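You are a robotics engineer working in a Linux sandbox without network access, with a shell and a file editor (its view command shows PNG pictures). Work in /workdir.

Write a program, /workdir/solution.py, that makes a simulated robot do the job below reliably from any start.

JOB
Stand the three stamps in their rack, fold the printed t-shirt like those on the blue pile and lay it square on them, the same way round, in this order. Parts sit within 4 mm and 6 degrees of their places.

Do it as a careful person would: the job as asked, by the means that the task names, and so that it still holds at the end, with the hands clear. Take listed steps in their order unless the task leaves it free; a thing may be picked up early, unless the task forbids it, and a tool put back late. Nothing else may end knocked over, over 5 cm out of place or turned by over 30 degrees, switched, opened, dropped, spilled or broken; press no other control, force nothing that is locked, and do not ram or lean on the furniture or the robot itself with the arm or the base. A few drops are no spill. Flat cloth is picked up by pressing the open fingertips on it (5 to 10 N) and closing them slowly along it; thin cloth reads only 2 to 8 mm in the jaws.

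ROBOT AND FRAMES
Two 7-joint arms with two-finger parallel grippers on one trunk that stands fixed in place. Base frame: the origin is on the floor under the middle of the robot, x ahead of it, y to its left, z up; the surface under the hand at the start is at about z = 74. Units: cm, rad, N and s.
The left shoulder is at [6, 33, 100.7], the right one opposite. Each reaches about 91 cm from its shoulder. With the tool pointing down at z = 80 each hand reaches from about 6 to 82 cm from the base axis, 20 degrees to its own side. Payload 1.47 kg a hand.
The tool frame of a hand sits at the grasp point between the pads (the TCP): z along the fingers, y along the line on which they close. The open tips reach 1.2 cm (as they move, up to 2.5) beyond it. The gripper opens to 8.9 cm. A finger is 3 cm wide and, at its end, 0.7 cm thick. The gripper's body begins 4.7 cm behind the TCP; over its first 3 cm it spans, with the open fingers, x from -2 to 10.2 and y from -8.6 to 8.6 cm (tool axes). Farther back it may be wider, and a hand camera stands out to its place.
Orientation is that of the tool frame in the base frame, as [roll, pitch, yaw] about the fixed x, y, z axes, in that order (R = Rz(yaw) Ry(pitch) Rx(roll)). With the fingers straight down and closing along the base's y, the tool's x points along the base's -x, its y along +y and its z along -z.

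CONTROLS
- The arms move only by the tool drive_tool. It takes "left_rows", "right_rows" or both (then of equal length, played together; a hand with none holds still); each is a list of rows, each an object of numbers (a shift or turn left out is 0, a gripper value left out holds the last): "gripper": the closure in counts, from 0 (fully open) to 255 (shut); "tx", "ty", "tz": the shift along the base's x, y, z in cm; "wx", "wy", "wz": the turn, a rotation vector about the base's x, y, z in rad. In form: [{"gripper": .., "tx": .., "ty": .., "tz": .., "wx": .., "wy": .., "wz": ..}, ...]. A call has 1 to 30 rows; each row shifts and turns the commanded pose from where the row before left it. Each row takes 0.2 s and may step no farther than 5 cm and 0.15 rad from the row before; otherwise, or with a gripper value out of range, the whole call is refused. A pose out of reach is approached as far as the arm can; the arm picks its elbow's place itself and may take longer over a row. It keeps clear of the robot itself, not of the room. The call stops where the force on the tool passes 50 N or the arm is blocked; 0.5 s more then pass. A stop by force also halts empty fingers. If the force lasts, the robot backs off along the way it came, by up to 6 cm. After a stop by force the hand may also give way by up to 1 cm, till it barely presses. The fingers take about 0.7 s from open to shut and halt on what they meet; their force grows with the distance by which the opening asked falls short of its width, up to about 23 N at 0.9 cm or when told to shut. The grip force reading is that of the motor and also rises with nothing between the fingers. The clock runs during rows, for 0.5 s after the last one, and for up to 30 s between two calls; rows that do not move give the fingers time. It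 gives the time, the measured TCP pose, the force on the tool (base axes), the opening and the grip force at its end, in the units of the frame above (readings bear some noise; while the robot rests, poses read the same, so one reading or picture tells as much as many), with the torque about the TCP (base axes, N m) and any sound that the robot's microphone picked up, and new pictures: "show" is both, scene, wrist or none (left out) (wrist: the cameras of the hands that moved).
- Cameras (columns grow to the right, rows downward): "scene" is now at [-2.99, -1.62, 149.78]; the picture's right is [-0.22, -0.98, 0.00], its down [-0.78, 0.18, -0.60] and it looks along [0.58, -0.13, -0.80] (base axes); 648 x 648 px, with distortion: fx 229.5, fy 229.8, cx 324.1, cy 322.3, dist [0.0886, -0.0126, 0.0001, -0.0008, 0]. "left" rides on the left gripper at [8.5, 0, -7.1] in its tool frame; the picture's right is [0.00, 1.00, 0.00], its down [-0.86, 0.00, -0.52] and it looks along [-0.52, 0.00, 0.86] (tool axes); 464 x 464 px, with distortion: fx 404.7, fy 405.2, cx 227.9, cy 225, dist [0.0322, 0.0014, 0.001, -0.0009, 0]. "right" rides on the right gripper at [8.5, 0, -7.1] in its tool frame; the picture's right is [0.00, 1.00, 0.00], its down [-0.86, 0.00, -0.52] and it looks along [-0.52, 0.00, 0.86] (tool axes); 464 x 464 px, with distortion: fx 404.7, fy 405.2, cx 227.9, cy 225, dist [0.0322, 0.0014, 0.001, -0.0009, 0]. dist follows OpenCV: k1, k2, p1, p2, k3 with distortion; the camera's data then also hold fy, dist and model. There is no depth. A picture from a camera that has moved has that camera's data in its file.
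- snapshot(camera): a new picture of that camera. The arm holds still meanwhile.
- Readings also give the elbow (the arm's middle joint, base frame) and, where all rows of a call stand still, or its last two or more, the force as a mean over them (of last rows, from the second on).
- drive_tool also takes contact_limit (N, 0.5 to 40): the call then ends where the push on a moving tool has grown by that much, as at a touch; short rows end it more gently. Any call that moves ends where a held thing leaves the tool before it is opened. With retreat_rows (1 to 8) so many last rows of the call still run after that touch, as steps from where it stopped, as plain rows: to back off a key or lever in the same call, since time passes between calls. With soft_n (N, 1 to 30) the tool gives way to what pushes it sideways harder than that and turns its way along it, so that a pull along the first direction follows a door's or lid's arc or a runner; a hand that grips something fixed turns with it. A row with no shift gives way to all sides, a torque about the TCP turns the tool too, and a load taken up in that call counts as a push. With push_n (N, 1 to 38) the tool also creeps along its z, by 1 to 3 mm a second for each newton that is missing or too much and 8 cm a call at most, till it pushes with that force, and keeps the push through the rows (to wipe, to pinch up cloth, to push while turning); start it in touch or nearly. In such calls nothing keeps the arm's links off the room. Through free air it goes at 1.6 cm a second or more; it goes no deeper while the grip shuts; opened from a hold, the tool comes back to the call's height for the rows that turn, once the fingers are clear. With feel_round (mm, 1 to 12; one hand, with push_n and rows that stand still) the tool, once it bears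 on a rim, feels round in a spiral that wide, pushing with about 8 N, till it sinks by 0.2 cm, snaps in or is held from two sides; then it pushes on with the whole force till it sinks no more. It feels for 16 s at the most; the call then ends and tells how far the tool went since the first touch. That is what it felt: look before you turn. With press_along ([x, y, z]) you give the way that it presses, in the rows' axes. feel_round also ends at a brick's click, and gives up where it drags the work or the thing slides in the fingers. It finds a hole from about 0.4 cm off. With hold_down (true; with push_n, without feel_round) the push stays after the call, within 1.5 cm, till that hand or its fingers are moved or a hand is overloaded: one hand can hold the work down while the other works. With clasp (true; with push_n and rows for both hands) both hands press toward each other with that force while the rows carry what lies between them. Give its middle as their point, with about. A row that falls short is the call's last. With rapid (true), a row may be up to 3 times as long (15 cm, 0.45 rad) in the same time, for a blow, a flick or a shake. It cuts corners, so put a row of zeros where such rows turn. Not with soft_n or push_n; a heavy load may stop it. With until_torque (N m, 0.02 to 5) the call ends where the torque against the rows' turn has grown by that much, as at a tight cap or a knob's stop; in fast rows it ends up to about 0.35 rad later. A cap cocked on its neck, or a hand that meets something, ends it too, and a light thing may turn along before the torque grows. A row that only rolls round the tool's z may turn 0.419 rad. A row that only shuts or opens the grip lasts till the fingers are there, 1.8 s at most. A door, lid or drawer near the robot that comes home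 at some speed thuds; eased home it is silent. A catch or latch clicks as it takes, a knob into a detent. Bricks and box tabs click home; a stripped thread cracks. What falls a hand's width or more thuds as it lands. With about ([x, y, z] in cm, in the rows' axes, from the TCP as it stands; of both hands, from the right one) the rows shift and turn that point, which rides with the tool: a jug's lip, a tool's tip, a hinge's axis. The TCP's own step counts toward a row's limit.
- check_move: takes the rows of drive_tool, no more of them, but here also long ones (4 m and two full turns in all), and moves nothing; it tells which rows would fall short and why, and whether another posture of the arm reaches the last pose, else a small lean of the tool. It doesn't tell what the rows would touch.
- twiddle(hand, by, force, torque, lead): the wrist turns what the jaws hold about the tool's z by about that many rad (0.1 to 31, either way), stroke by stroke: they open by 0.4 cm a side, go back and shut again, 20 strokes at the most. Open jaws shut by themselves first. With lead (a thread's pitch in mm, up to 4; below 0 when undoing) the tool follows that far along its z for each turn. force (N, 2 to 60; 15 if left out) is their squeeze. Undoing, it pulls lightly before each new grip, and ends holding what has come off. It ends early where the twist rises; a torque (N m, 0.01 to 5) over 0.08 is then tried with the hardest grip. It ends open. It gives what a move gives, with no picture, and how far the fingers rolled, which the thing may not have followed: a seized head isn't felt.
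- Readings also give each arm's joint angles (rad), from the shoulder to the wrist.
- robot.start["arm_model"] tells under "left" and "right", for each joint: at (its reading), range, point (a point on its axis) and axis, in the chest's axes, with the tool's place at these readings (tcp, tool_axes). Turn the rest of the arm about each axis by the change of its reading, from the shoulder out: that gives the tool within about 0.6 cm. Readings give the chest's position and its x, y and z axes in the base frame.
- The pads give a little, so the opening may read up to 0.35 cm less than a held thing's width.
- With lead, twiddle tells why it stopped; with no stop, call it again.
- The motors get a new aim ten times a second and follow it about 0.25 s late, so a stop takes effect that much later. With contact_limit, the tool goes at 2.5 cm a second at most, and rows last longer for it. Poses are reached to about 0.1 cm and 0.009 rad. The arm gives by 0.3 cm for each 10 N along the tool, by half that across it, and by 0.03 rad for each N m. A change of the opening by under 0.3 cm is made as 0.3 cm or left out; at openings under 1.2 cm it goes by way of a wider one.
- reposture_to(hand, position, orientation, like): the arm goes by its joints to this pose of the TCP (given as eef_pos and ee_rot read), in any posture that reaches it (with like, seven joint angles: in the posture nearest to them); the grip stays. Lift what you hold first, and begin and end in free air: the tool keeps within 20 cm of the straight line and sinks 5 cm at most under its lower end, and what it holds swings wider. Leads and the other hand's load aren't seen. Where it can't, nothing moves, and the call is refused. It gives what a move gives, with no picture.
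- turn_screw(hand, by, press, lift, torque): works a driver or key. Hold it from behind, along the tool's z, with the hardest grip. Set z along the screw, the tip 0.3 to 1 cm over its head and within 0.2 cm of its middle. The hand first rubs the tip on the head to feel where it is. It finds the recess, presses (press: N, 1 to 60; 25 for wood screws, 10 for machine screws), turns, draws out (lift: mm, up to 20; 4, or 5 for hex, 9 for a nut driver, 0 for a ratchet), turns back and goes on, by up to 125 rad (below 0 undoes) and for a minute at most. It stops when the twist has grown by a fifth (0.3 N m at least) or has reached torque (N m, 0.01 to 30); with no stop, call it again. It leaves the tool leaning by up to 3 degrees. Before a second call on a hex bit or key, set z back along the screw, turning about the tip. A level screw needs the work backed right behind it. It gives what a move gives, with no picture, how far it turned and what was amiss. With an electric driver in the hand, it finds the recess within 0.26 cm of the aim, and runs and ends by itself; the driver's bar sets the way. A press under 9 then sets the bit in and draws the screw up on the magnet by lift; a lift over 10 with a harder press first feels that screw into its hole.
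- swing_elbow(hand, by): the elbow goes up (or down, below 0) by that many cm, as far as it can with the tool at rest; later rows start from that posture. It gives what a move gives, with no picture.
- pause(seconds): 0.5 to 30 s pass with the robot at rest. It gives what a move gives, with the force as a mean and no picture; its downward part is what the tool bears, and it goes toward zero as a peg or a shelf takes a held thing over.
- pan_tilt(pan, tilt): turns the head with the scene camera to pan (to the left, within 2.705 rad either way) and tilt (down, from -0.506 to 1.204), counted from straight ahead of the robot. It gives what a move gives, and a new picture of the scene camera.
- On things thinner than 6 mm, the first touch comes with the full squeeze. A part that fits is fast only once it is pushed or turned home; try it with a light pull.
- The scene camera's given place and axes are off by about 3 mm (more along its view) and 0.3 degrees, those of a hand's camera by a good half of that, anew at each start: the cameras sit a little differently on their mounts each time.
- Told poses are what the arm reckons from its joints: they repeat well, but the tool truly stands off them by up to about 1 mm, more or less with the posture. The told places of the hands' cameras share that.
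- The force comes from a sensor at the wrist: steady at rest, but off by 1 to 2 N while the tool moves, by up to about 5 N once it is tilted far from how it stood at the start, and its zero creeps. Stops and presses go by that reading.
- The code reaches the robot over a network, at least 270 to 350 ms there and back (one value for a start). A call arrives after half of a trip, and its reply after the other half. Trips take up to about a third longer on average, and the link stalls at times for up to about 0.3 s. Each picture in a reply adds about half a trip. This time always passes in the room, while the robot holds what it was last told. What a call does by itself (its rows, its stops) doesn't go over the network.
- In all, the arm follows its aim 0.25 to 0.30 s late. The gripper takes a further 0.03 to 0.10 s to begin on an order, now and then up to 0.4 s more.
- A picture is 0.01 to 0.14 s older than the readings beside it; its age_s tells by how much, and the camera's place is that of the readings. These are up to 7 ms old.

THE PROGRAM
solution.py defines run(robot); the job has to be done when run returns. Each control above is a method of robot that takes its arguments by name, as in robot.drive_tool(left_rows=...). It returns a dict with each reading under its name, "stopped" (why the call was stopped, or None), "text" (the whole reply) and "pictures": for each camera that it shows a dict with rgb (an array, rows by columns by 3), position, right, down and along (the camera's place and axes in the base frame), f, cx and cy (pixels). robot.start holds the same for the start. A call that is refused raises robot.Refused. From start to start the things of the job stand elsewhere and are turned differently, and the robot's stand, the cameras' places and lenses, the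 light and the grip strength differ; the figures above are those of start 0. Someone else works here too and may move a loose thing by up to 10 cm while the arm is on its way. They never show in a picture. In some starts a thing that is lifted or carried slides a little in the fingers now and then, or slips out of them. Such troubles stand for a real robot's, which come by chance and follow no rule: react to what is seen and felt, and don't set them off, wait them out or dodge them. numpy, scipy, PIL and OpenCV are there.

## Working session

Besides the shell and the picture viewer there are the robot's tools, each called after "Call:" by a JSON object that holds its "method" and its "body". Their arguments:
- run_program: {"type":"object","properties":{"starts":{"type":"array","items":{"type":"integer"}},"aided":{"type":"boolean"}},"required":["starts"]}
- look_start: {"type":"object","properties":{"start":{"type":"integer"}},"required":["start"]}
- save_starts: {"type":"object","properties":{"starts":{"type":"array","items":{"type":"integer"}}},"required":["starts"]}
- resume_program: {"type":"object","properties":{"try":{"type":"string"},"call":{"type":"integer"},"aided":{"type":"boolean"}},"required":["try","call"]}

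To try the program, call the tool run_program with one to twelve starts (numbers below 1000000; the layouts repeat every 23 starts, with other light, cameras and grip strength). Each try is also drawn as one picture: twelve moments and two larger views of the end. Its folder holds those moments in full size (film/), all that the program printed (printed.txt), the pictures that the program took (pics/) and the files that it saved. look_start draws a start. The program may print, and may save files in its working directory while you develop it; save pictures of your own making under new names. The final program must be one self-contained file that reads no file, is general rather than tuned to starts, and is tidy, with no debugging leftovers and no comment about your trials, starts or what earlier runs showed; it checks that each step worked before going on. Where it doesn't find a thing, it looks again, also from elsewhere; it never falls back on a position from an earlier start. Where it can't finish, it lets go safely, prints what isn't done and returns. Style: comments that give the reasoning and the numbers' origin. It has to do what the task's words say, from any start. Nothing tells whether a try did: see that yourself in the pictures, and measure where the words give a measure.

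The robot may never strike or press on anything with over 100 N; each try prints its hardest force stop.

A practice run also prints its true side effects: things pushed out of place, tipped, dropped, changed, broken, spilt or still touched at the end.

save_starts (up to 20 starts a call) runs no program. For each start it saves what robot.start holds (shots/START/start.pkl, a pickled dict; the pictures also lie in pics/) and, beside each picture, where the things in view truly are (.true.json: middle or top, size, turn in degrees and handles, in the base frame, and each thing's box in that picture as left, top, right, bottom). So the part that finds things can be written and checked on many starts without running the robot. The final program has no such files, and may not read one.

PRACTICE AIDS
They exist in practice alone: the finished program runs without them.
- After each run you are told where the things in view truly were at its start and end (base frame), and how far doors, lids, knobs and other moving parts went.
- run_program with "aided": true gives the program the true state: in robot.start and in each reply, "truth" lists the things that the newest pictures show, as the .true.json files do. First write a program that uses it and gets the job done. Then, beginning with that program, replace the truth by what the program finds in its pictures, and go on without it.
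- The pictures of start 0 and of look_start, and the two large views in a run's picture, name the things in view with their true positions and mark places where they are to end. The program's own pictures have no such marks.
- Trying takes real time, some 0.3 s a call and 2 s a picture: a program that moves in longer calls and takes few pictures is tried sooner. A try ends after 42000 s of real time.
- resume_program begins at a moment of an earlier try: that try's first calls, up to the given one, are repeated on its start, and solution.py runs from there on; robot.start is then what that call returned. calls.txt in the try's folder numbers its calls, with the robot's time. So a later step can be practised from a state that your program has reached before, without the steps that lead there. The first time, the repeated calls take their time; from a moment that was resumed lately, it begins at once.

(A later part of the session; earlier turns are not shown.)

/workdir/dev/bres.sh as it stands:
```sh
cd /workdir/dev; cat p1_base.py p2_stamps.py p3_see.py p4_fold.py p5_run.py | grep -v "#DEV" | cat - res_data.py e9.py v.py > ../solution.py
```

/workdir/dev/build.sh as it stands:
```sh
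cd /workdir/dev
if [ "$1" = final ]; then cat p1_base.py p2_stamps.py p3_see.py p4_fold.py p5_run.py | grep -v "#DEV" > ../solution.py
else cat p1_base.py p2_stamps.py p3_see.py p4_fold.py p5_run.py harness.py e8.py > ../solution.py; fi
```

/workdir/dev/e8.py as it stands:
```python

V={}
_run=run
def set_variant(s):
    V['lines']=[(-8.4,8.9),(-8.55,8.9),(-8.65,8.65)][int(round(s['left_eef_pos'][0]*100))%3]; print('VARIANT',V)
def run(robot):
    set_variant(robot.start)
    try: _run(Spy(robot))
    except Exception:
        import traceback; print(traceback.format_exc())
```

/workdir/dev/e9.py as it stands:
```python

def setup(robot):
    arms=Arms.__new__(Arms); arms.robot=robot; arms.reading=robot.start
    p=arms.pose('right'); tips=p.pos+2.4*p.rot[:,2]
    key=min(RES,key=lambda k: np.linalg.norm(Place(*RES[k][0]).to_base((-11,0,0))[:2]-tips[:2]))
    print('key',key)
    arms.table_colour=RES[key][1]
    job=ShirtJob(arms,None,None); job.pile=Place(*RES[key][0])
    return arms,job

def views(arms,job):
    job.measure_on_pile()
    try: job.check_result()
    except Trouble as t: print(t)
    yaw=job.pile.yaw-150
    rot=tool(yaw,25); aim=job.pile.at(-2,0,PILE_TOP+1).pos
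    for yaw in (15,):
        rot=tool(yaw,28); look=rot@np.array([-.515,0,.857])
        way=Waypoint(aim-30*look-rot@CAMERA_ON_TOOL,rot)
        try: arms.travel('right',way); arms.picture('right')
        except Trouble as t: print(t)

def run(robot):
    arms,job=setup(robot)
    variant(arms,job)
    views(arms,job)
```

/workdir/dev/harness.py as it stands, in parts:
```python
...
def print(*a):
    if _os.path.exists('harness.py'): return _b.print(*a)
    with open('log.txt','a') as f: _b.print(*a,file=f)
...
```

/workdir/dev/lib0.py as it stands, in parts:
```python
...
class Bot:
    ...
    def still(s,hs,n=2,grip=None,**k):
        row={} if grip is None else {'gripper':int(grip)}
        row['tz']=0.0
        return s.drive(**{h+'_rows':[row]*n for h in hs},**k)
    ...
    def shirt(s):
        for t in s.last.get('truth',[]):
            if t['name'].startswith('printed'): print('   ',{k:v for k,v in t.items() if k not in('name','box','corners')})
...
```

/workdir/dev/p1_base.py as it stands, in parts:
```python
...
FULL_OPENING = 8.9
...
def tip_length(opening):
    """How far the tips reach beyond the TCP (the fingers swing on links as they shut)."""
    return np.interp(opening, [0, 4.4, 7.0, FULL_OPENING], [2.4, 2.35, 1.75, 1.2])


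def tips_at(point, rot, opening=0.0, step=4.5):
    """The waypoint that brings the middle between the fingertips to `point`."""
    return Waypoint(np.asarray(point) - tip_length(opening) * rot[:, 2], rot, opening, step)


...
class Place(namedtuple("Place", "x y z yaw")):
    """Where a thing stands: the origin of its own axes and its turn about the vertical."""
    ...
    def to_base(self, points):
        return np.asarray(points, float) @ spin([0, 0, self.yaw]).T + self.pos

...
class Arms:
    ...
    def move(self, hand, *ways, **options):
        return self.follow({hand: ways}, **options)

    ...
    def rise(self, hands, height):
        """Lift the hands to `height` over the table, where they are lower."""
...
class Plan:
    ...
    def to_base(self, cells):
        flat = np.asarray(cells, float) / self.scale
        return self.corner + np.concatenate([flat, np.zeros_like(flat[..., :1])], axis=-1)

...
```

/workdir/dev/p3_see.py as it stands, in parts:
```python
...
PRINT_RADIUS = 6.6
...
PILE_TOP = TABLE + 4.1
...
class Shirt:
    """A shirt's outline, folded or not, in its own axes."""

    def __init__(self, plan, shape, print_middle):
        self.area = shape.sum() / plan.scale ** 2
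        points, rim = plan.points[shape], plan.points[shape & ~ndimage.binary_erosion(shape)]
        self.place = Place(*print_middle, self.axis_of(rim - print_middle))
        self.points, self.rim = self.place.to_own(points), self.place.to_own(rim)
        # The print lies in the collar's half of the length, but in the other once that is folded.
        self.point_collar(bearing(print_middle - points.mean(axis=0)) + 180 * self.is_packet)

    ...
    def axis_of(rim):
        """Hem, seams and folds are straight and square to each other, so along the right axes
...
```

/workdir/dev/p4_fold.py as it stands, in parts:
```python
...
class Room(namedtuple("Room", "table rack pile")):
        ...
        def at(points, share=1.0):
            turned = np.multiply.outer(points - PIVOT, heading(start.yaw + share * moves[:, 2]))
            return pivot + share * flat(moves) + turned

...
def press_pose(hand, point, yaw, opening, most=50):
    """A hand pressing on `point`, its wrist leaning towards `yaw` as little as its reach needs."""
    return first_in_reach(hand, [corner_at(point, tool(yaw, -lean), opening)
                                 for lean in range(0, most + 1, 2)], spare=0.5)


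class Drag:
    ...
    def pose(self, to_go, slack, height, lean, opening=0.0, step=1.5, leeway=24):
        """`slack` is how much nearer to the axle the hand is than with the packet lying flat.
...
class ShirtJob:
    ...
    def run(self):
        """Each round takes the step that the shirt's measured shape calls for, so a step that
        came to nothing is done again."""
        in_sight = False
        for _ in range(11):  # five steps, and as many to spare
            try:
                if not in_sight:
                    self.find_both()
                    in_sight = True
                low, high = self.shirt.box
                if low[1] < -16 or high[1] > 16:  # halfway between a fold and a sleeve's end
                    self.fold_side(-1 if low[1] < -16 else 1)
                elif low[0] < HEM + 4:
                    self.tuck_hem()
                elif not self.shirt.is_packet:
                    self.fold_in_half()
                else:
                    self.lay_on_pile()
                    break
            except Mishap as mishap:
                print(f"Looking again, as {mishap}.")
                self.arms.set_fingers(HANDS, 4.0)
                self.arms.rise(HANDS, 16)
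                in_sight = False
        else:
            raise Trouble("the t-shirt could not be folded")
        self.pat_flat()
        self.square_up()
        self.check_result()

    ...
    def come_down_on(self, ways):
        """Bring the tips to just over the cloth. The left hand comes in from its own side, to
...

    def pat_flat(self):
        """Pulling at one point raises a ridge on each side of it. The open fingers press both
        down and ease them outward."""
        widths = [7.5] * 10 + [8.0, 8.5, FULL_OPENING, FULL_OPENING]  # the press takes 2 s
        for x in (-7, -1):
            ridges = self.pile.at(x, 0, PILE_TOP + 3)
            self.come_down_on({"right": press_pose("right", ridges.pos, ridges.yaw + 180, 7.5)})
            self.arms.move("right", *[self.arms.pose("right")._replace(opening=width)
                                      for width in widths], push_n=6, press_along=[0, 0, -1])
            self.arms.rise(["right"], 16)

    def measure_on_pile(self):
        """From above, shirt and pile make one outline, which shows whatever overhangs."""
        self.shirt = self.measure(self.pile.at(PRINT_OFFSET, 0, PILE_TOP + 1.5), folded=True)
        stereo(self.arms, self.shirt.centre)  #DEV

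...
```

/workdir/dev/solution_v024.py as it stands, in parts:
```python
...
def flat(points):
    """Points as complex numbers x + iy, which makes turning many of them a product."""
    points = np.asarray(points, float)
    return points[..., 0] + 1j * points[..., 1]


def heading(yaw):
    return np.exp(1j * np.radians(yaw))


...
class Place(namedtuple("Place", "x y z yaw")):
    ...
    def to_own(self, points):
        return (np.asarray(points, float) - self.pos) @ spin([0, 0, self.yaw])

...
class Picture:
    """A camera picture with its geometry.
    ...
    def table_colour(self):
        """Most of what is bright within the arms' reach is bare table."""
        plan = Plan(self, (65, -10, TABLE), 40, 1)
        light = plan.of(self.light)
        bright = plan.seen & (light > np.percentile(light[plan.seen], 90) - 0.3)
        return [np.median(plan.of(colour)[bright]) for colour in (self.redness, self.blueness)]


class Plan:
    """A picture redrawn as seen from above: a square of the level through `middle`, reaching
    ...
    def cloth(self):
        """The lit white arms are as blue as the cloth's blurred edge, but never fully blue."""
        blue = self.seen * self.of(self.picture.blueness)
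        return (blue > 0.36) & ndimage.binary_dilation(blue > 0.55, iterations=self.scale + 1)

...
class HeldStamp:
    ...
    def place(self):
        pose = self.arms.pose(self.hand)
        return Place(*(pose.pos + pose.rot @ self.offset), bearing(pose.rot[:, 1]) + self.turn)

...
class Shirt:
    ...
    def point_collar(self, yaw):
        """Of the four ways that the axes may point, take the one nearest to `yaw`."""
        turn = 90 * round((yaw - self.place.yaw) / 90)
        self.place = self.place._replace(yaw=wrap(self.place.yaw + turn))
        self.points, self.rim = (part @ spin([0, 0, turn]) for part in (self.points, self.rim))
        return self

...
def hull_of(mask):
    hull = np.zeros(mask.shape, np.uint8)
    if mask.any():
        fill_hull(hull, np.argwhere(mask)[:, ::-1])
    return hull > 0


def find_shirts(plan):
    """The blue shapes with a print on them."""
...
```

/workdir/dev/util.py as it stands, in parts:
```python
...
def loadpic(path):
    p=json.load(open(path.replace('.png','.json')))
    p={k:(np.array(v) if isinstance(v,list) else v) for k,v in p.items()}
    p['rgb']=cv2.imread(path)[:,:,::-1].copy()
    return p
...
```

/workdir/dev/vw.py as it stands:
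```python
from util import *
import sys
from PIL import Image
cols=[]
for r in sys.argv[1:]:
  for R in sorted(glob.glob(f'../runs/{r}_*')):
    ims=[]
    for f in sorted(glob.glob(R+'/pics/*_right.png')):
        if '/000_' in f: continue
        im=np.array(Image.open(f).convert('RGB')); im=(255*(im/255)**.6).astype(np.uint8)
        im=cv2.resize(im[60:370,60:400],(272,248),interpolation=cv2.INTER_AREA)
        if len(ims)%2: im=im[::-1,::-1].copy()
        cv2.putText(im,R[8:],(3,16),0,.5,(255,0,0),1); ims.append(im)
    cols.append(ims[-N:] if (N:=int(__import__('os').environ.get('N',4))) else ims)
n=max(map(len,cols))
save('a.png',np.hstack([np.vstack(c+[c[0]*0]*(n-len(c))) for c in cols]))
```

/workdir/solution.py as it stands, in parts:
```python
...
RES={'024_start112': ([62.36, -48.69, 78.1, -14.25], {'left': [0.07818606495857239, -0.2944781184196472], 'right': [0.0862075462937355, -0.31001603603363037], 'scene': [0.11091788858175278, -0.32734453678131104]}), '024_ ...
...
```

Call:
{"method": "resume_program", "body": {"try": "024_start114", "call": 143}}

```text
start 114: the program ran to its end; ended at 470 s after 23 calls; force stops 0; side effects: none; picture: runs/033_start114/film.png
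truly, at the start (base frame, cm): stamp rack middle [62.8, 26.8, 75.0], turned -74.0 degrees; carved stamp middle [60.0, 6.9, 76.3], turned 127.0 degrees; carved stamp middle [51.1, 5.1, 76.3], turned -57.0 degrees; carved stamp middle [41.7, 3.8, 76.3], turned 88.0 degrees; printed t-shirt middle [60.1, -20.0, 74.2], its own corners (two of the hem, then the upper outer ends) [[37.0, -3.3, 74.2], [37.0, -36.6, 74.2], [71.6, -45.2, 74.3], [71.6, 5.2, 74.3]], the middle of its top edge [80.4, -20.0, 74.2], 100% lying open
truly, at the end (base frame, cm): stamp rack middle [62.4, 26.8, 75.0], turned -74.0 degrees; carved stamp middle [68.4, 28.5, 77.3], turned 105.0 degrees; carved stamp middle [62.4, 26.8, 77.3], turned -75.0 degrees; carved stamp middle [56.4, 25.1, 77.3], turned 106.0 degrees; printed t-shirt middle [60.2, -57.9, 79.3], its own corners (two of the hem, then the upper outer ends) [[67.4, -53.6, 79.1], [68.3, -60.2, 79.1], [66.6, -54.7, 78.7], [65.2, -61.9, 79.6]], the middle of its top edge [71.6, -57.1, 78.3], 29% lying open; folded blue t-shirt middle [61.1, -58.6, 77.1], turned -89.0 degrees; folded blue t-shirt middle [62.2, -59.3, 75.0], turned -91.0 degrees
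key 024_start114
[-5.2 -4.9  1. ] [0.2, 1.1, 4.3] [ 0.    0.01 -1.  ]
The t-shirt lies on the pile, with its edges up to 1.5 cm and its size 1.0 cm beyond the pile's, and its print 0.8 cm off theirs.
The t-shirt lies on the pile, with its edges up to 1.5 cm and its size 0.9 cm beyond the pile's, and its print 0.6 cm off theirs.
```

Call:
{"method": "resume_program", "body": {"try": "024_start112", "call": 143}}

```text
start 112: the program ran to its end; ended at 477 s after 23 calls; force stops 0; side effects: none; picture: runs/034_start112/film.png
truly, at the start (base frame, cm): stamp rack middle [65.5, 32.0, 75.0], turned 27.0 degrees; carved stamp middle [38.5, 33.8, 76.3], turned 22.0 degrees; carved stamp middle [53.2, 17.2, 76.3], turned -131.0 degrees; carved stamp middle [42.7, 10.9, 76.3], turned -99.0 degrees; printed t-shirt middle [60.1, -10.0, 74.2], its own corners (two of the hem, then the upper outer ends) [[37.0, 6.7, 74.2], [37.0, -26.6, 74.2], [71.6, -35.2, 74.3], [71.6, 15.2, 74.3]], the middle of its top edge [80.4, -10.0, 74.2], 100% lying open
truly, at the end (base frame, cm): stamp rack middle [65.1, 31.9, 75.0], turned 28.0 degrees; carved stamp middle [62.3, 37.3, 77.3], turned 28.0 degrees; carved stamp middle [65.2, 31.9, 77.3], turned -153.0 degrees; carved stamp middle [68.0, 26.4, 77.3], turned -152.0 degrees; printed t-shirt middle [62.5, -48.5, 79.3], its own corners (two of the hem, then the upper outer ends) [[71.3, -47.5, 79.3], [67.8, -54.0, 79.9], [69.8, -48.2, 78.7], [64.0, -53.4, 79.7]], the middle of its top edge [73.2, -51.7, 78.2], 28% lying open; folded blue t-shirt middle [62.2, -48.4, 77.1], turned -104.0 degrees; folded blue t-shirt middle [63.0, -49.6, 75.0], turned -106.0 degrees
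key 024_start112
[-5.  -4.8  0.7] [0.5, 1.2, 4.1] [ 0.01  0.01 -1.  ]
The t-shirt lies on the pile, with its edges up to 1.1 cm and its size 0.7 cm beyond the pile's, and its print 0.3 cm off theirs.
The t-shirt lies on the pile, with its edges up to 1.1 cm and its size 1.1 cm beyond the pile's, and its print 0.3 cm off theirs.
```

Call:
{"method": "resume_program", "body": {"try": "024_start119", "call": 153}}

```text
start 119: the program ran to its end; ended at 514 s after 23 calls; force stops 0; side effects: none; picture: runs/035_start119/film.png
truly, at the start (base frame, cm): stamp rack middle [65.5, 29.1, 75.0], turned -174.0 degrees; carved stamp middle [44.8, 11.5, 76.3], turned 112.0 degrees; carved stamp middle [55.7, -0.6, 76.3], turned -89.0 degrees; carved stamp middle [48.2, 4.2, 76.3], turned -172.0 degrees; printed t-shirt middle [65.1, -25.0, 74.2], its own corners (two of the hem, then the upper outer ends) [[42.0, -8.3, 74.2], [42.0, -41.6, 74.2], [76.6, -50.2, 74.3], [76.6, 0.2, 74.3]], the middle of its top edge [85.4, -25.0, 74.2], 100% lying open
truly, at the end (base frame, cm): stamp rack middle [65.0, 29.9, 75.0], turned -173.0 degrees; carved stamp middle [65.8, 23.7, 77.3], turned -172.0 degrees; carved stamp middle [65.1, 29.8, 77.3], turned 7.0 degrees; carved stamp middle [64.2, 36.0, 77.3], turned -174.0 degrees; printed t-shirt middle [57.6, -66.3, 79.3], its own corners (two of the hem, then the upper outer ends) [[64.5, -61.5, 79.1], [66.7, -65.6, 79.2], [62.5, -63.4, 79.4], [63.3, -70.3, 79.5]], the middle of its top edge [68.5, -62.8, 78.3], 29% lying open; folded blue t-shirt middle [59.1, -66.0, 77.1], turned -75.0 degrees; folded blue t-shirt middle [60.4, -65.8, 75.0], turned -78.0 degrees
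key 024_start119
[-5.  -4.8  1.1] [-0.3, 1.6, 3.7] [ 0.  0. -1.]
The t-shirt lies on the pile, with its edges up to 0.8 cm and its size 1.2 cm beyond the pile's, and its print 1.2 cm off theirs.
The t-shirt lies on the pile, with its edges up to 0.8 cm and its size 1.0 cm beyond the pile's, and its print 1.2 cm off theirs.
```

Call:
{"method": "resume_program", "body": {"try": "024_start121", "call": 153}}

```text
start 121: the program ran to its end; ended at 497 s after 23 calls; force stops 0; side effects: none; picture: runs/036_start121/film.png
truly, at the start (base frame, cm): stamp rack middle [71.0, 27.4, 75.0], turned -111.0 degrees; carved stamp middle [70.2, 15.3, 76.3], turned 98.0 degrees; carved stamp middle [57.0, 2.0, 76.3], turned -91.0 degrees; carved stamp middle [51.9, 19.0, 76.3], turned -20.0 degrees; printed t-shirt middle [65.1, -20.0, 74.2], its own corners (two of the hem, then the upper outer ends) [[42.0, -3.3, 74.2], [42.0, -36.6, 74.2], [76.6, -45.2, 74.3], [76.6, 5.2, 74.3]], the middle of its top edge [85.4, -20.0, 74.2], 100% lying open
truly, at the end (base frame, cm): stamp rack middle [70.5, 27.3, 75.0], turned -111.0 degrees; carved stamp middle [76.4, 25.1, 77.3], turned 70.0 degrees; carved stamp middle [70.6, 27.2, 77.3], turned -111.0 degrees; carved stamp middle [64.8, 29.5, 77.3], turned 69.0 degrees; printed t-shirt middle [59.3, -58.2, 79.4], its own corners (two of the hem, then the upper outer ends) [[68.3, -55.5, 78.9], [65.4, -62.7, 79.2], [65.5, -57.4, 78.9], [62.8, -63.2, 80.6]], the middle of its top edge [70.4, -58.7, 78.3], 27% lying open; folded blue t-shirt middle [59.7, -58.2, 77.1], turned -93.0 degrees; folded blue t-shirt middle [60.7, -59.4, 75.0], turned -95.0 degrees
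key 024_start121
[-5.  -4.7  0.9] [0.7, 2.3, 3.7] [ 0.01  0.01 -1.  ]
The t-shirt lies on the pile, with its edges up to 0.5 cm and its size 0.2 cm beyond the pile's, and its print 0.7 cm off theirs.
The t-shirt lies on the pile, with its edges up to 0.3 cm and its size 0.3 cm beyond the pile's, and its print 0.7 cm off theirs.
```

```bash
cd /workdir/dev && python vw.py 036 035 034 033
```

```text
(no output)
```

View /workdir/dev/a.png

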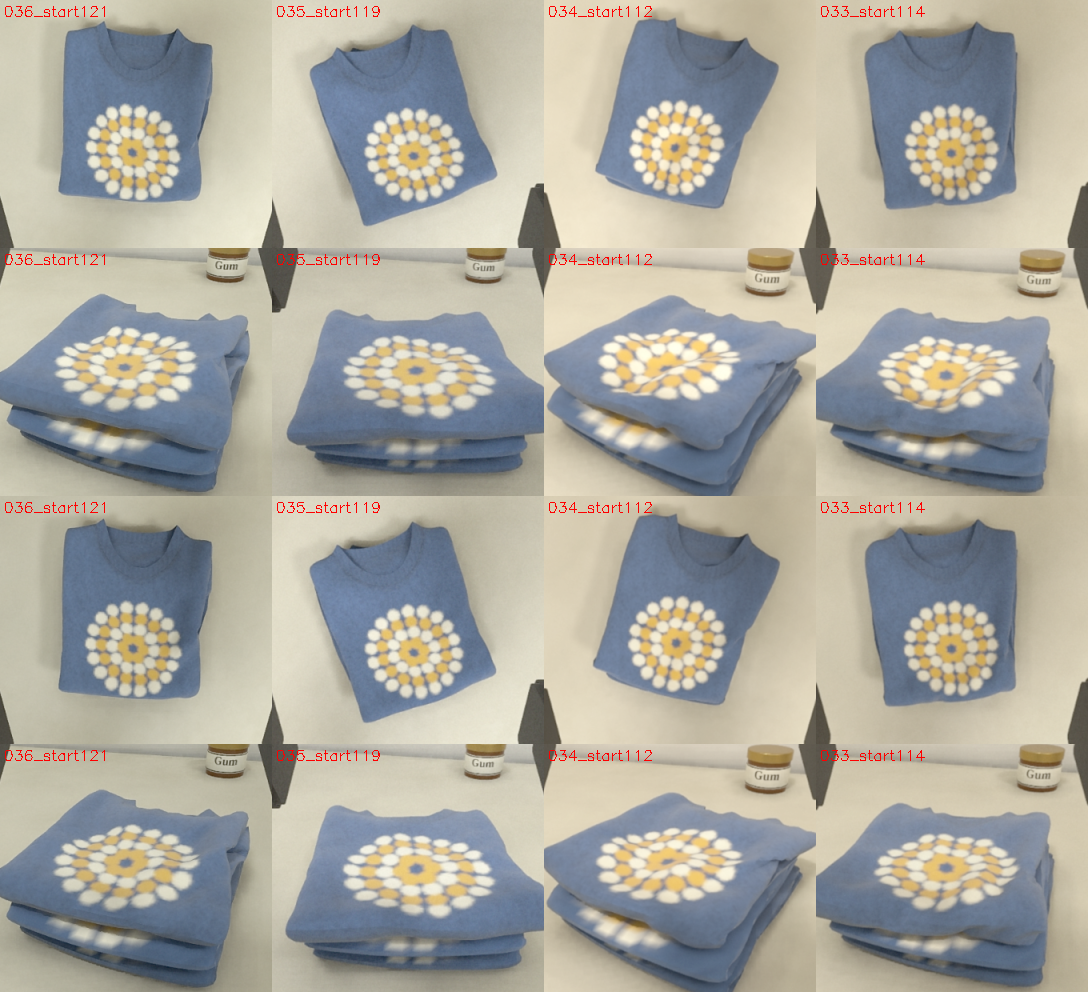

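```bash
cd /workdir/dev && grep -n "pat\|def " e8.py | head -20; cat > t18.py <<'EOF'
import sys
from util import *
import solution_v024 as S
from scipy import ndimage
from multiprocessing import Pool
def meas(f,tc):
    p=loadpic(f); P=S.Picture(p,tc); P.clear[280:,:75]=0; P.clear[280:,-85:]=0
    aim=p['position']+(S.PILE_TOP+1.5-p['position'][2])/p['along'][2]*p['along']
    plan=S.Plan(P,aim,25,6)
    sh=min(S.find_shirts(plan),key=lambda s:np.linalg.norm(s.place.pos-aim)).point_collar(0)
    inside=ndimage.binary_erosion(S.hull_of(ndimage.binary_opening(plan.cloth(),iterations=2)),iterations=2)
    dots=inside&~plan.cloth()&(np.linalg.norm(plan.points-sh.place.pos,axis=-1)<S.PRINT_RADIUS+1)
    q=S.flat(sh.place.to_own(plan.points[dots]))
    return [round(float(np.ptp((q/S.heading(a)).real)),1) for a in(-90,-112,-130)]+[round(float(4*np.std((q/S.heading(a)).real)),1) for a in(-112,-22)]
def work(a):
    R,k,R0=a
    tc=S.Picture(loadpic(R0+'/pics/000_right.png')).table_colour()
    return R[8:],[meas(sorted(glob.glob(R+'/pics/*_right.png'))[i],tc) for i in k]
if __name__=='__main__':
    jobs=[(R,(-4,-2),'../runs/024'+R[11:]) for R in sorted(glob.glob('../runs/02[5-8]*')+glob.glob('../runs/03[3-6]*'))]
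    jobs+=[(R,(-1,),R) for R in sorted(glob.glob('../runs/02[34]*'))]
    for r,v in Pool(4).map(work,jobs): print(r,*v)
EOF
python t18.py
```

```text
4:def set_variant(s):
6:def run(robot):
025_start121 [11.9, 11.9, 12.1, 11.7, 12.0] [12.5, 12.4, 12.4, 12.2, 12.2]
026_start119 [11.8, 11.4, 11.8, 11.5, 11.8] [12.3, 11.8, 12.1, 11.9, 11.8]
027_start112 [12.3, 11.9, 12.0, 11.9, 12.1] [12.6, 12.1, 12.2, 12.0, 12.4]
028_start114 [11.6, 11.7, 11.7, 11.4, 12.0] [12.1, 12.2, 11.9, 11.8, 12.1]
033_start114 [12.1, 12.3, 12.5, 12.0, 12.0] [12.2, 12.4, 12.7, 12.2, 11.9]
034_start112 [12.0, 12.0, 12.2, 11.8, 12.0] [12.4, 12.4, 12.4, 12.1, 12.2]
035_start119 [12.4, 12.7, 13.1, 12.5, 11.7] [12.3, 12.7, 13.0, 12.4, 11.8]
036_start121 [12.2, 12.9, 13.1, 12.5, 11.8] [12.4, 12.8, 12.9, 12.5, 11.9]
023_start100 [12.6, 12.7, 12.8, 12.4, 12.3]
023_start101 [12.5, 12.5, 12.4, 12.3, 12.1]
023_start102 [12.4, 12.5, 12.7, 12.3, 12.1]
023_start103 [12.2, 12.3, 12.4, 12.1, 12.0]
023_start104 [12.2, 12.0, 12.2, 11.8, 12.1]
023_start105 [12.4, 12.2, 12.2, 12.0, 12.3]
023_start106 [12.1, 12.0, 12.0, 11.8, 12.2]
023_start107 [12.5, 12.5, 12.7, 12.4, 12.1]
023_start108 [12.4, 12.4, 12.5, 12.1, 12.2]
023_start109 [12.3, 12.2, 13.2, 12.1, 12.1]
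023_start110 [12.3, 12.3, 12.3, 12.0, 12.2]
023_start111 [12.2, 12.1, 12.0, 11.8, 12.1]
024_start104 [12.2, 12.6, 12.5, 12.2, 11.9]
024_start112 [12.5, 12.0, 11.9, 11.9, 12.3]
024_start113 [12.6, 12.5, 12.4, 12.3, 11.9]
024_start114 [12.2, 12.1, 11.9, 11.8, 12.1]
024_start115 [12.3, 12.7, 12.9, 12.5, 12.1]
024_start116 [12.3, 12.3, 13.1, 12.1, 12.4]
024_start117 [12.4, 12.4, 12.5, 12.2, 12.1]
024_start118 [12.3, 12.3, 12.4, 12.2, 12.0]
024_start119 [12.3, 11.6, 12.1, 11.8, 11.9]
024_start120 [12.5, 12.5, 13.2, 12.3, 12.0]
024_start121 [12.4, 12.2, 12.4, 12.2, 12.2]
024_start122 [12.6, 12.6, 12.7, 12.4, 12.1]
```

```bash
cd /workdir/dev && cp p3_see.py p3_v024.py && python - <<'EOF'
s=open('p4_fold.py').read()
i=s.index('    def pat_flat(self):'); j=s.index('    def measure_on_pile(')
print(s[i:j])
s=s[:i]+'''    def smooth_out(self):
        """Pulling at one point raises a ridge on each side of it, which the fingers press down
        and ease outward. The right one, whose side rubbed on the pile, may be so high that it
        would topple into a pleat. It then narrows the print, whose dots span 12.5 cm when flat,
        and is first drawn out by its corner. It runs about 22 degrees off the shirt's length."""
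        self.measure_on_pile()
        ridge = self.shirt.place._replace(z=PILE_TOP + 3, yaw=self.pile.yaw - 22)
        if np.ptp(ridge.to_own(self.shirt.dots)[:, 1]) < 12.15:
            opening = PRINT_RADIUS + 0.2  # from the print's middle to just beyond the ridge
            self.spread(ridge.at(0.5, -opening / 2, ridge.z), opening, right_only=True)
        for x in (-7, -1):
            self.spread(self.pile.at(x, 0, ridge.z), 7.5)

    def spread(self, place, opening, right_only=False):
        """Press the fingers on the shirt and open them fully along the place's y. For
        `right_only` the hand goes along, so that the left finger holds the shirt still."""
        arms = self.arms
        self.come_down_on({"right": press_pose("right", place.pos, place.yaw + 180, opening)})
        pos, rot, *_ = arms.pose("right")
        tips = Place(*(pos + tip_length(opening) * rot[:, 2]), place.yaw)
        # The press takes 2 s to build up, and the fingers move by 3 mm at the least.
        widths = [opening] * 10 + [*np.arange(opening, FULL_OPENING, 0.35)] + [FULL_OPENING] * 2
        path = [tips_at(tips.to_base((0, right_only * (opening - width) / 2, 0)), rot, width)
                for width in widths]
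        arms.move("right", *path, push_n=5.5, press_along=[0, 0, -1])
        arms.rise(["right"], 16)

'''+s[j:]
assert s.count('self.pat_flat()')==1
s=s.replace('self.pat_flat()','self.smooth_out()')
open('p4_fold.py','w').write(s)
s=open('p3_see.py').read()
a="        self.place = Place(*print_middle, self.axis_of(rim - print_middle))\n"
assert a in s
s=s.replace(a,'''        pale = plan.points[shape & ~plan.cloth()]
        self.dots = pale[np.linalg.norm(pale - print_middle, axis=1) < PRINT_RADIUS + 1]
'''+a)
a='''    """A shirt's outline, folded or not, in its own axes."""'''
assert a in s
s=s.replace(a,'''    """A shirt, folded or not: its outline in its own axes, its print's dots in the base frame."""''')
open('p3_see.py','w').write(s)
EOF
cat > v.py <<'EOF'

def variant(arms,job):
    job.smooth_out()
    print(np.ptp(job.shirt.place._replace(yaw=job.pile.yaw-22).to_own(job.shirt.dots)[:,1]))
EOF
sh bres.sh; cd ..; python -c "import solution"; python -c "
import numpy as np; print(np.arange(6.8,8.9,.35),np.arange(7.5,8.9,.35))"
```

```text
    def pat_flat(self):
        """Pulling at one point raises a ridge on each side of it. The open fingers press both
        down and ease them outward."""
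        widths = [7.5] * 10 + [8.0, 8.5, FULL_OPENING, FULL_OPENING]  # the press takes 2 s
        for x in (-7, -1):
            ridges = self.pile.at(x, 0, PILE_TOP + 3)
            self.come_down_on({"right": press_pose("right", ridges.pos, ridges.yaw + 180, 7.5)})
            self.arms.move("right", *[self.arms.pose("right")._replace(opening=width)
                                      for width in widths], push_n=6, press_along=[0, 0, -1])
            self.arms.rise(["right"], 16)


[6.8  7.15 7.5  7.85 8.2  8.55 8.9 ] [7.5  7.85 8.2  8.55 8.9 ]
```

Call:
{"method": "resume_program", "body": {"try": "024_start114", "call": 143}}

```text
start 114: the program ran to its end; ended at 465 s after 22 calls; force stops 0; side effects: none; picture: runs/037_start114/film.png
truly, at the start (base frame, cm): stamp rack middle [62.8, 26.8, 75.0], turned -74.0 degrees; carved stamp middle [60.0, 6.9, 76.3], turned 127.0 degrees; carved stamp middle [51.1, 5.1, 76.3], turned -57.0 degrees; carved stamp middle [41.7, 3.8, 76.3], turned 88.0 degrees; printed t-shirt middle [60.1, -20.0, 74.2], its own corners (two of the hem, then the upper outer ends) [[37.0, -3.3, 74.2], [37.0, -36.6, 74.2], [71.6, -45.2, 74.3], [71.6, 5.2, 74.3]], the middle of its top edge [80.4, -20.0, 74.2], 100% lying open
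truly, at the end (base frame, cm): stamp rack middle [62.4, 26.8, 75.0], turned -74.0 degrees; carved stamp middle [68.4, 28.5, 77.3], turned 105.0 degrees; carved stamp middle [62.4, 26.8, 77.3], turned -75.0 degrees; carved stamp middle [56.4, 25.1, 77.3], turned 106.0 degrees; printed t-shirt middle [60.2, -57.8, 79.3], its own corners (two of the hem, then the upper outer ends) [[67.4, -53.6, 79.1], [68.3, -60.2, 79.1], [66.6, -54.7, 78.7], [65.1, -61.9, 79.6]], the middle of its top edge [71.6, -57.1, 78.3], 28% lying open; folded blue t-shirt middle [61.1, -58.6, 77.1], turned -89.0 degrees; folded blue t-shirt middle [62.2, -59.3, 75.0], turned -91.0 degrees
key 024_start114
11.682465570950702
The t-shirt lies on the pile, with its edges up to 1.5 cm and its size 0.7 cm beyond the pile's, and its print 0.6 cm off theirs.
```

Call:
{"method": "resume_program", "body": {"try": "024_start112", "call": 143}}

```text
start 112: the program ran to its end; ended at 472 s after 22 calls; force stops 0; side effects: none; picture: runs/038_start112/film.png
truly, at the start (base frame, cm): stamp rack middle [65.5, 32.0, 75.0], turned 27.0 degrees; carved stamp middle [38.5, 33.8, 76.3], turned 22.0 degrees; carved stamp middle [53.2, 17.2, 76.3], turned -131.0 degrees; carved stamp middle [42.7, 10.9, 76.3], turned -99.0 degrees; printed t-shirt middle [60.1, -10.0, 74.2], its own corners (two of the hem, then the upper outer ends) [[37.0, 6.7, 74.2], [37.0, -26.6, 74.2], [71.6, -35.2, 74.3], [71.6, 15.2, 74.3]], the middle of its top edge [80.4, -10.0, 74.2], 100% lying open
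truly, at the end (base frame, cm): stamp rack middle [65.1, 31.9, 75.0], turned 28.0 degrees; carved stamp middle [62.3, 37.3, 77.3], turned 28.0 degrees; carved stamp middle [65.2, 31.9, 77.3], turned -153.0 degrees; carved stamp middle [68.0, 26.4, 77.3], turned -152.0 degrees; printed t-shirt middle [62.5, -48.5, 79.3], its own corners (two of the hem, then the upper outer ends) [[71.3, -47.5, 79.3], [67.8, -54.0, 79.9], [69.8, -48.2, 78.7], [64.0, -53.4, 79.7]], the middle of its top edge [73.2, -51.6, 78.2], 27% lying open; folded blue t-shirt middle [62.2, -48.4, 77.1], turned -104.0 degrees; folded blue t-shirt middle [63.0, -49.6, 75.0], turned -106.0 degrees
key 024_start112
11.93479871313074
The t-shirt lies on the pile, with its edges up to 1.1 cm and its size 0.8 cm beyond the pile's, and its print 0.4 cm off theirs.
```

Call:
{"method": "resume_program", "body": {"try": "024_start119", "call": 153}}

```text
start 119: the program ran to its end; ended at 508 s after 22 calls; force stops 0; side effects: none; picture: runs/039_start119/film.png
truly, at the start (base frame, cm): stamp rack middle [65.5, 29.1, 75.0], turned -174.0 degrees; carved stamp middle [44.8, 11.5, 76.3], turned 112.0 degrees; carved stamp middle [55.7, -0.6, 76.3], turned -89.0 degrees; carved stamp middle [48.2, 4.2, 76.3], turned -172.0 degrees; printed t-shirt middle [65.1, -25.0, 74.2], its own corners (two of the hem, then the upper outer ends) [[42.0, -8.3, 74.2], [42.0, -41.6, 74.2], [76.6, -50.2, 74.3], [76.6, 0.2, 74.3]], the middle of its top edge [85.4, -25.0, 74.2], 100% lying open
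truly, at the end (base frame, cm): stamp rack middle [65.0, 29.9, 75.0], turned -173.0 degrees; carved stamp middle [65.8, 23.7, 77.3], turned -172.0 degrees; carved stamp middle [65.1, 29.8, 77.3], turned 7.0 degrees; carved stamp middle [64.2, 36.0, 77.3], turned -174.0 degrees; printed t-shirt middle [57.7, -65.3, 79.3], its own corners (two of the hem, then the upper outer ends) [[64.7, -60.9, 79.3], [66.8, -65.4, 79.0], [63.0, -62.3, 79.4], [63.6, -69.4, 79.5]], the middle of its top edge [68.6, -61.9, 78.3], 28% lying open; folded blue t-shirt middle [59.1, -66.0, 77.1], turned -75.0 degrees; folded blue t-shirt middle [60.4, -65.8, 75.0], turned -78.0 degrees
key 024_start119
11.73255935917225
The t-shirt lies on the pile, with its edges up to 1.3 cm and its size 0.4 cm beyond the pile's, and its print 1.0 cm off theirs.
```

Call:
{"method": "resume_program", "body": {"try": "024_start121", "call": 153}}

```text
start 121: the program ran to its end; ended at 496 s after 22 calls; force stops 0; side effects: none; picture: runs/040_start121/film.png
truly, at the start (base frame, cm): stamp rack middle [71.0, 27.4, 75.0], turned -111.0 degrees; carved stamp middle [70.2, 15.3, 76.3], turned 98.0 degrees; carved stamp middle [57.0, 2.0, 76.3], turned -91.0 degrees; carved stamp middle [51.9, 19.0, 76.3], turned -20.0 degrees; printed t-shirt middle [65.1, -20.0, 74.2], its own corners (two of the hem, then the upper outer ends) [[42.0, -3.3, 74.2], [42.0, -36.6, 74.2], [76.6, -45.2, 74.3], [76.6, 5.2, 74.3]], the middle of its top edge [85.4, -20.0, 74.2], 100% lying open
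truly, at the end (base frame, cm): stamp rack middle [70.5, 27.3, 75.0], turned -111.0 degrees; carved stamp middle [76.4, 25.1, 77.3], turned 70.0 degrees; carved stamp middle [70.6, 27.2, 77.3], turned -111.0 degrees; carved stamp middle [64.8, 29.5, 77.3], turned 69.0 degrees; printed t-shirt middle [59.4, -58.0, 79.4], its own corners (two of the hem, then the upper outer ends) [[68.4, -55.3, 78.9], [65.6, -62.6, 79.3], [65.7, -57.2, 78.9], [63.0, -63.0, 80.6]], the middle of its top edge [70.5, -58.6, 78.3], 27% lying open; folded blue t-shirt middle [59.7, -58.2, 77.1], turned -93.0 degrees; folded blue t-shirt middle [60.7, -59.4, 75.0], turned -95.0 degrees
key 024_start121
11.885671818105095
The t-shirt lies on the pile, with its edges up to 0.3 cm and its size 0.3 cm beyond the pile's, and its print 0.7 cm off theirs.
```

```bash
cd /workdir/dev && sh build.sh final && N=2 python vw.py 040 039 038 037
```

```text
(no output)
```

View /workdir/dev/a.png

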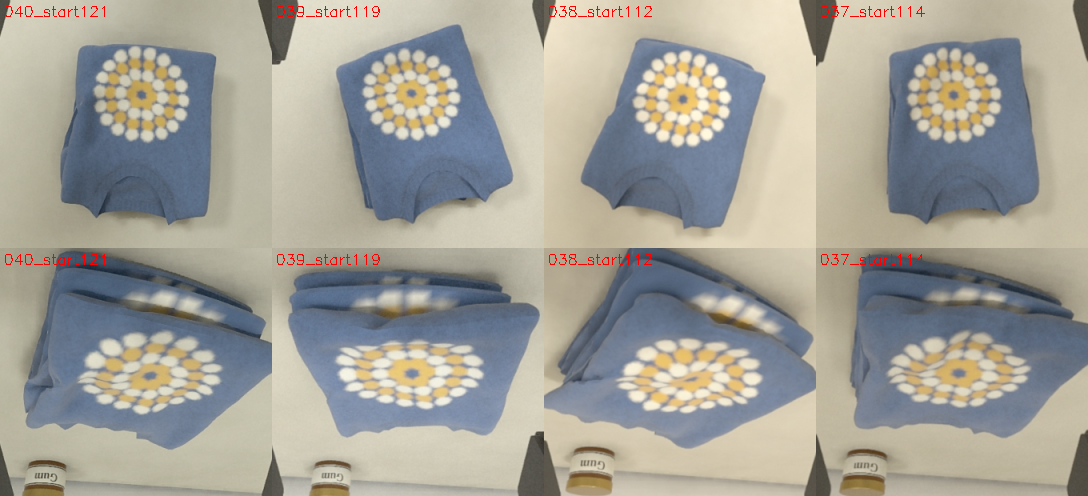

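```bash
cd /workdir/dev && python - <<'EOF'
s=open('p4_fold.py').read()
a='''        # The press takes 2 s to build up, and the fingers move by 3 mm at the least.
        widths = [opening] * 10 + [*np.arange(opening, FULL_OPENING, 0.35)] + [FULL_OPENING] * 2
'''
assert a in s
s=s.replace(a,'''        # The press takes ten rows to build up, and the fingers move by 3 mm at the least.
        widths = np.clip(opening + 0.35 * np.arange(-10, 9), opening, FULL_OPENING)
''')
open('p4_fold.py','w').write(s)
EOF
sh build.sh final; cd ..; python -c "import solution"; awk 'length>100' solution.py; grep -c "RES\b\|variant\|#DEV" solution.py; diff dev/solution_v024.py solution.py | grep -c '^[<>]'; tail -5 solution.py
```

```text
0
40
    finally:
        try:
            arms.withdraw()
        except (Trouble, robot.Refused) as trouble:
            print(f"The hands are not parked, because {trouble}.")
```

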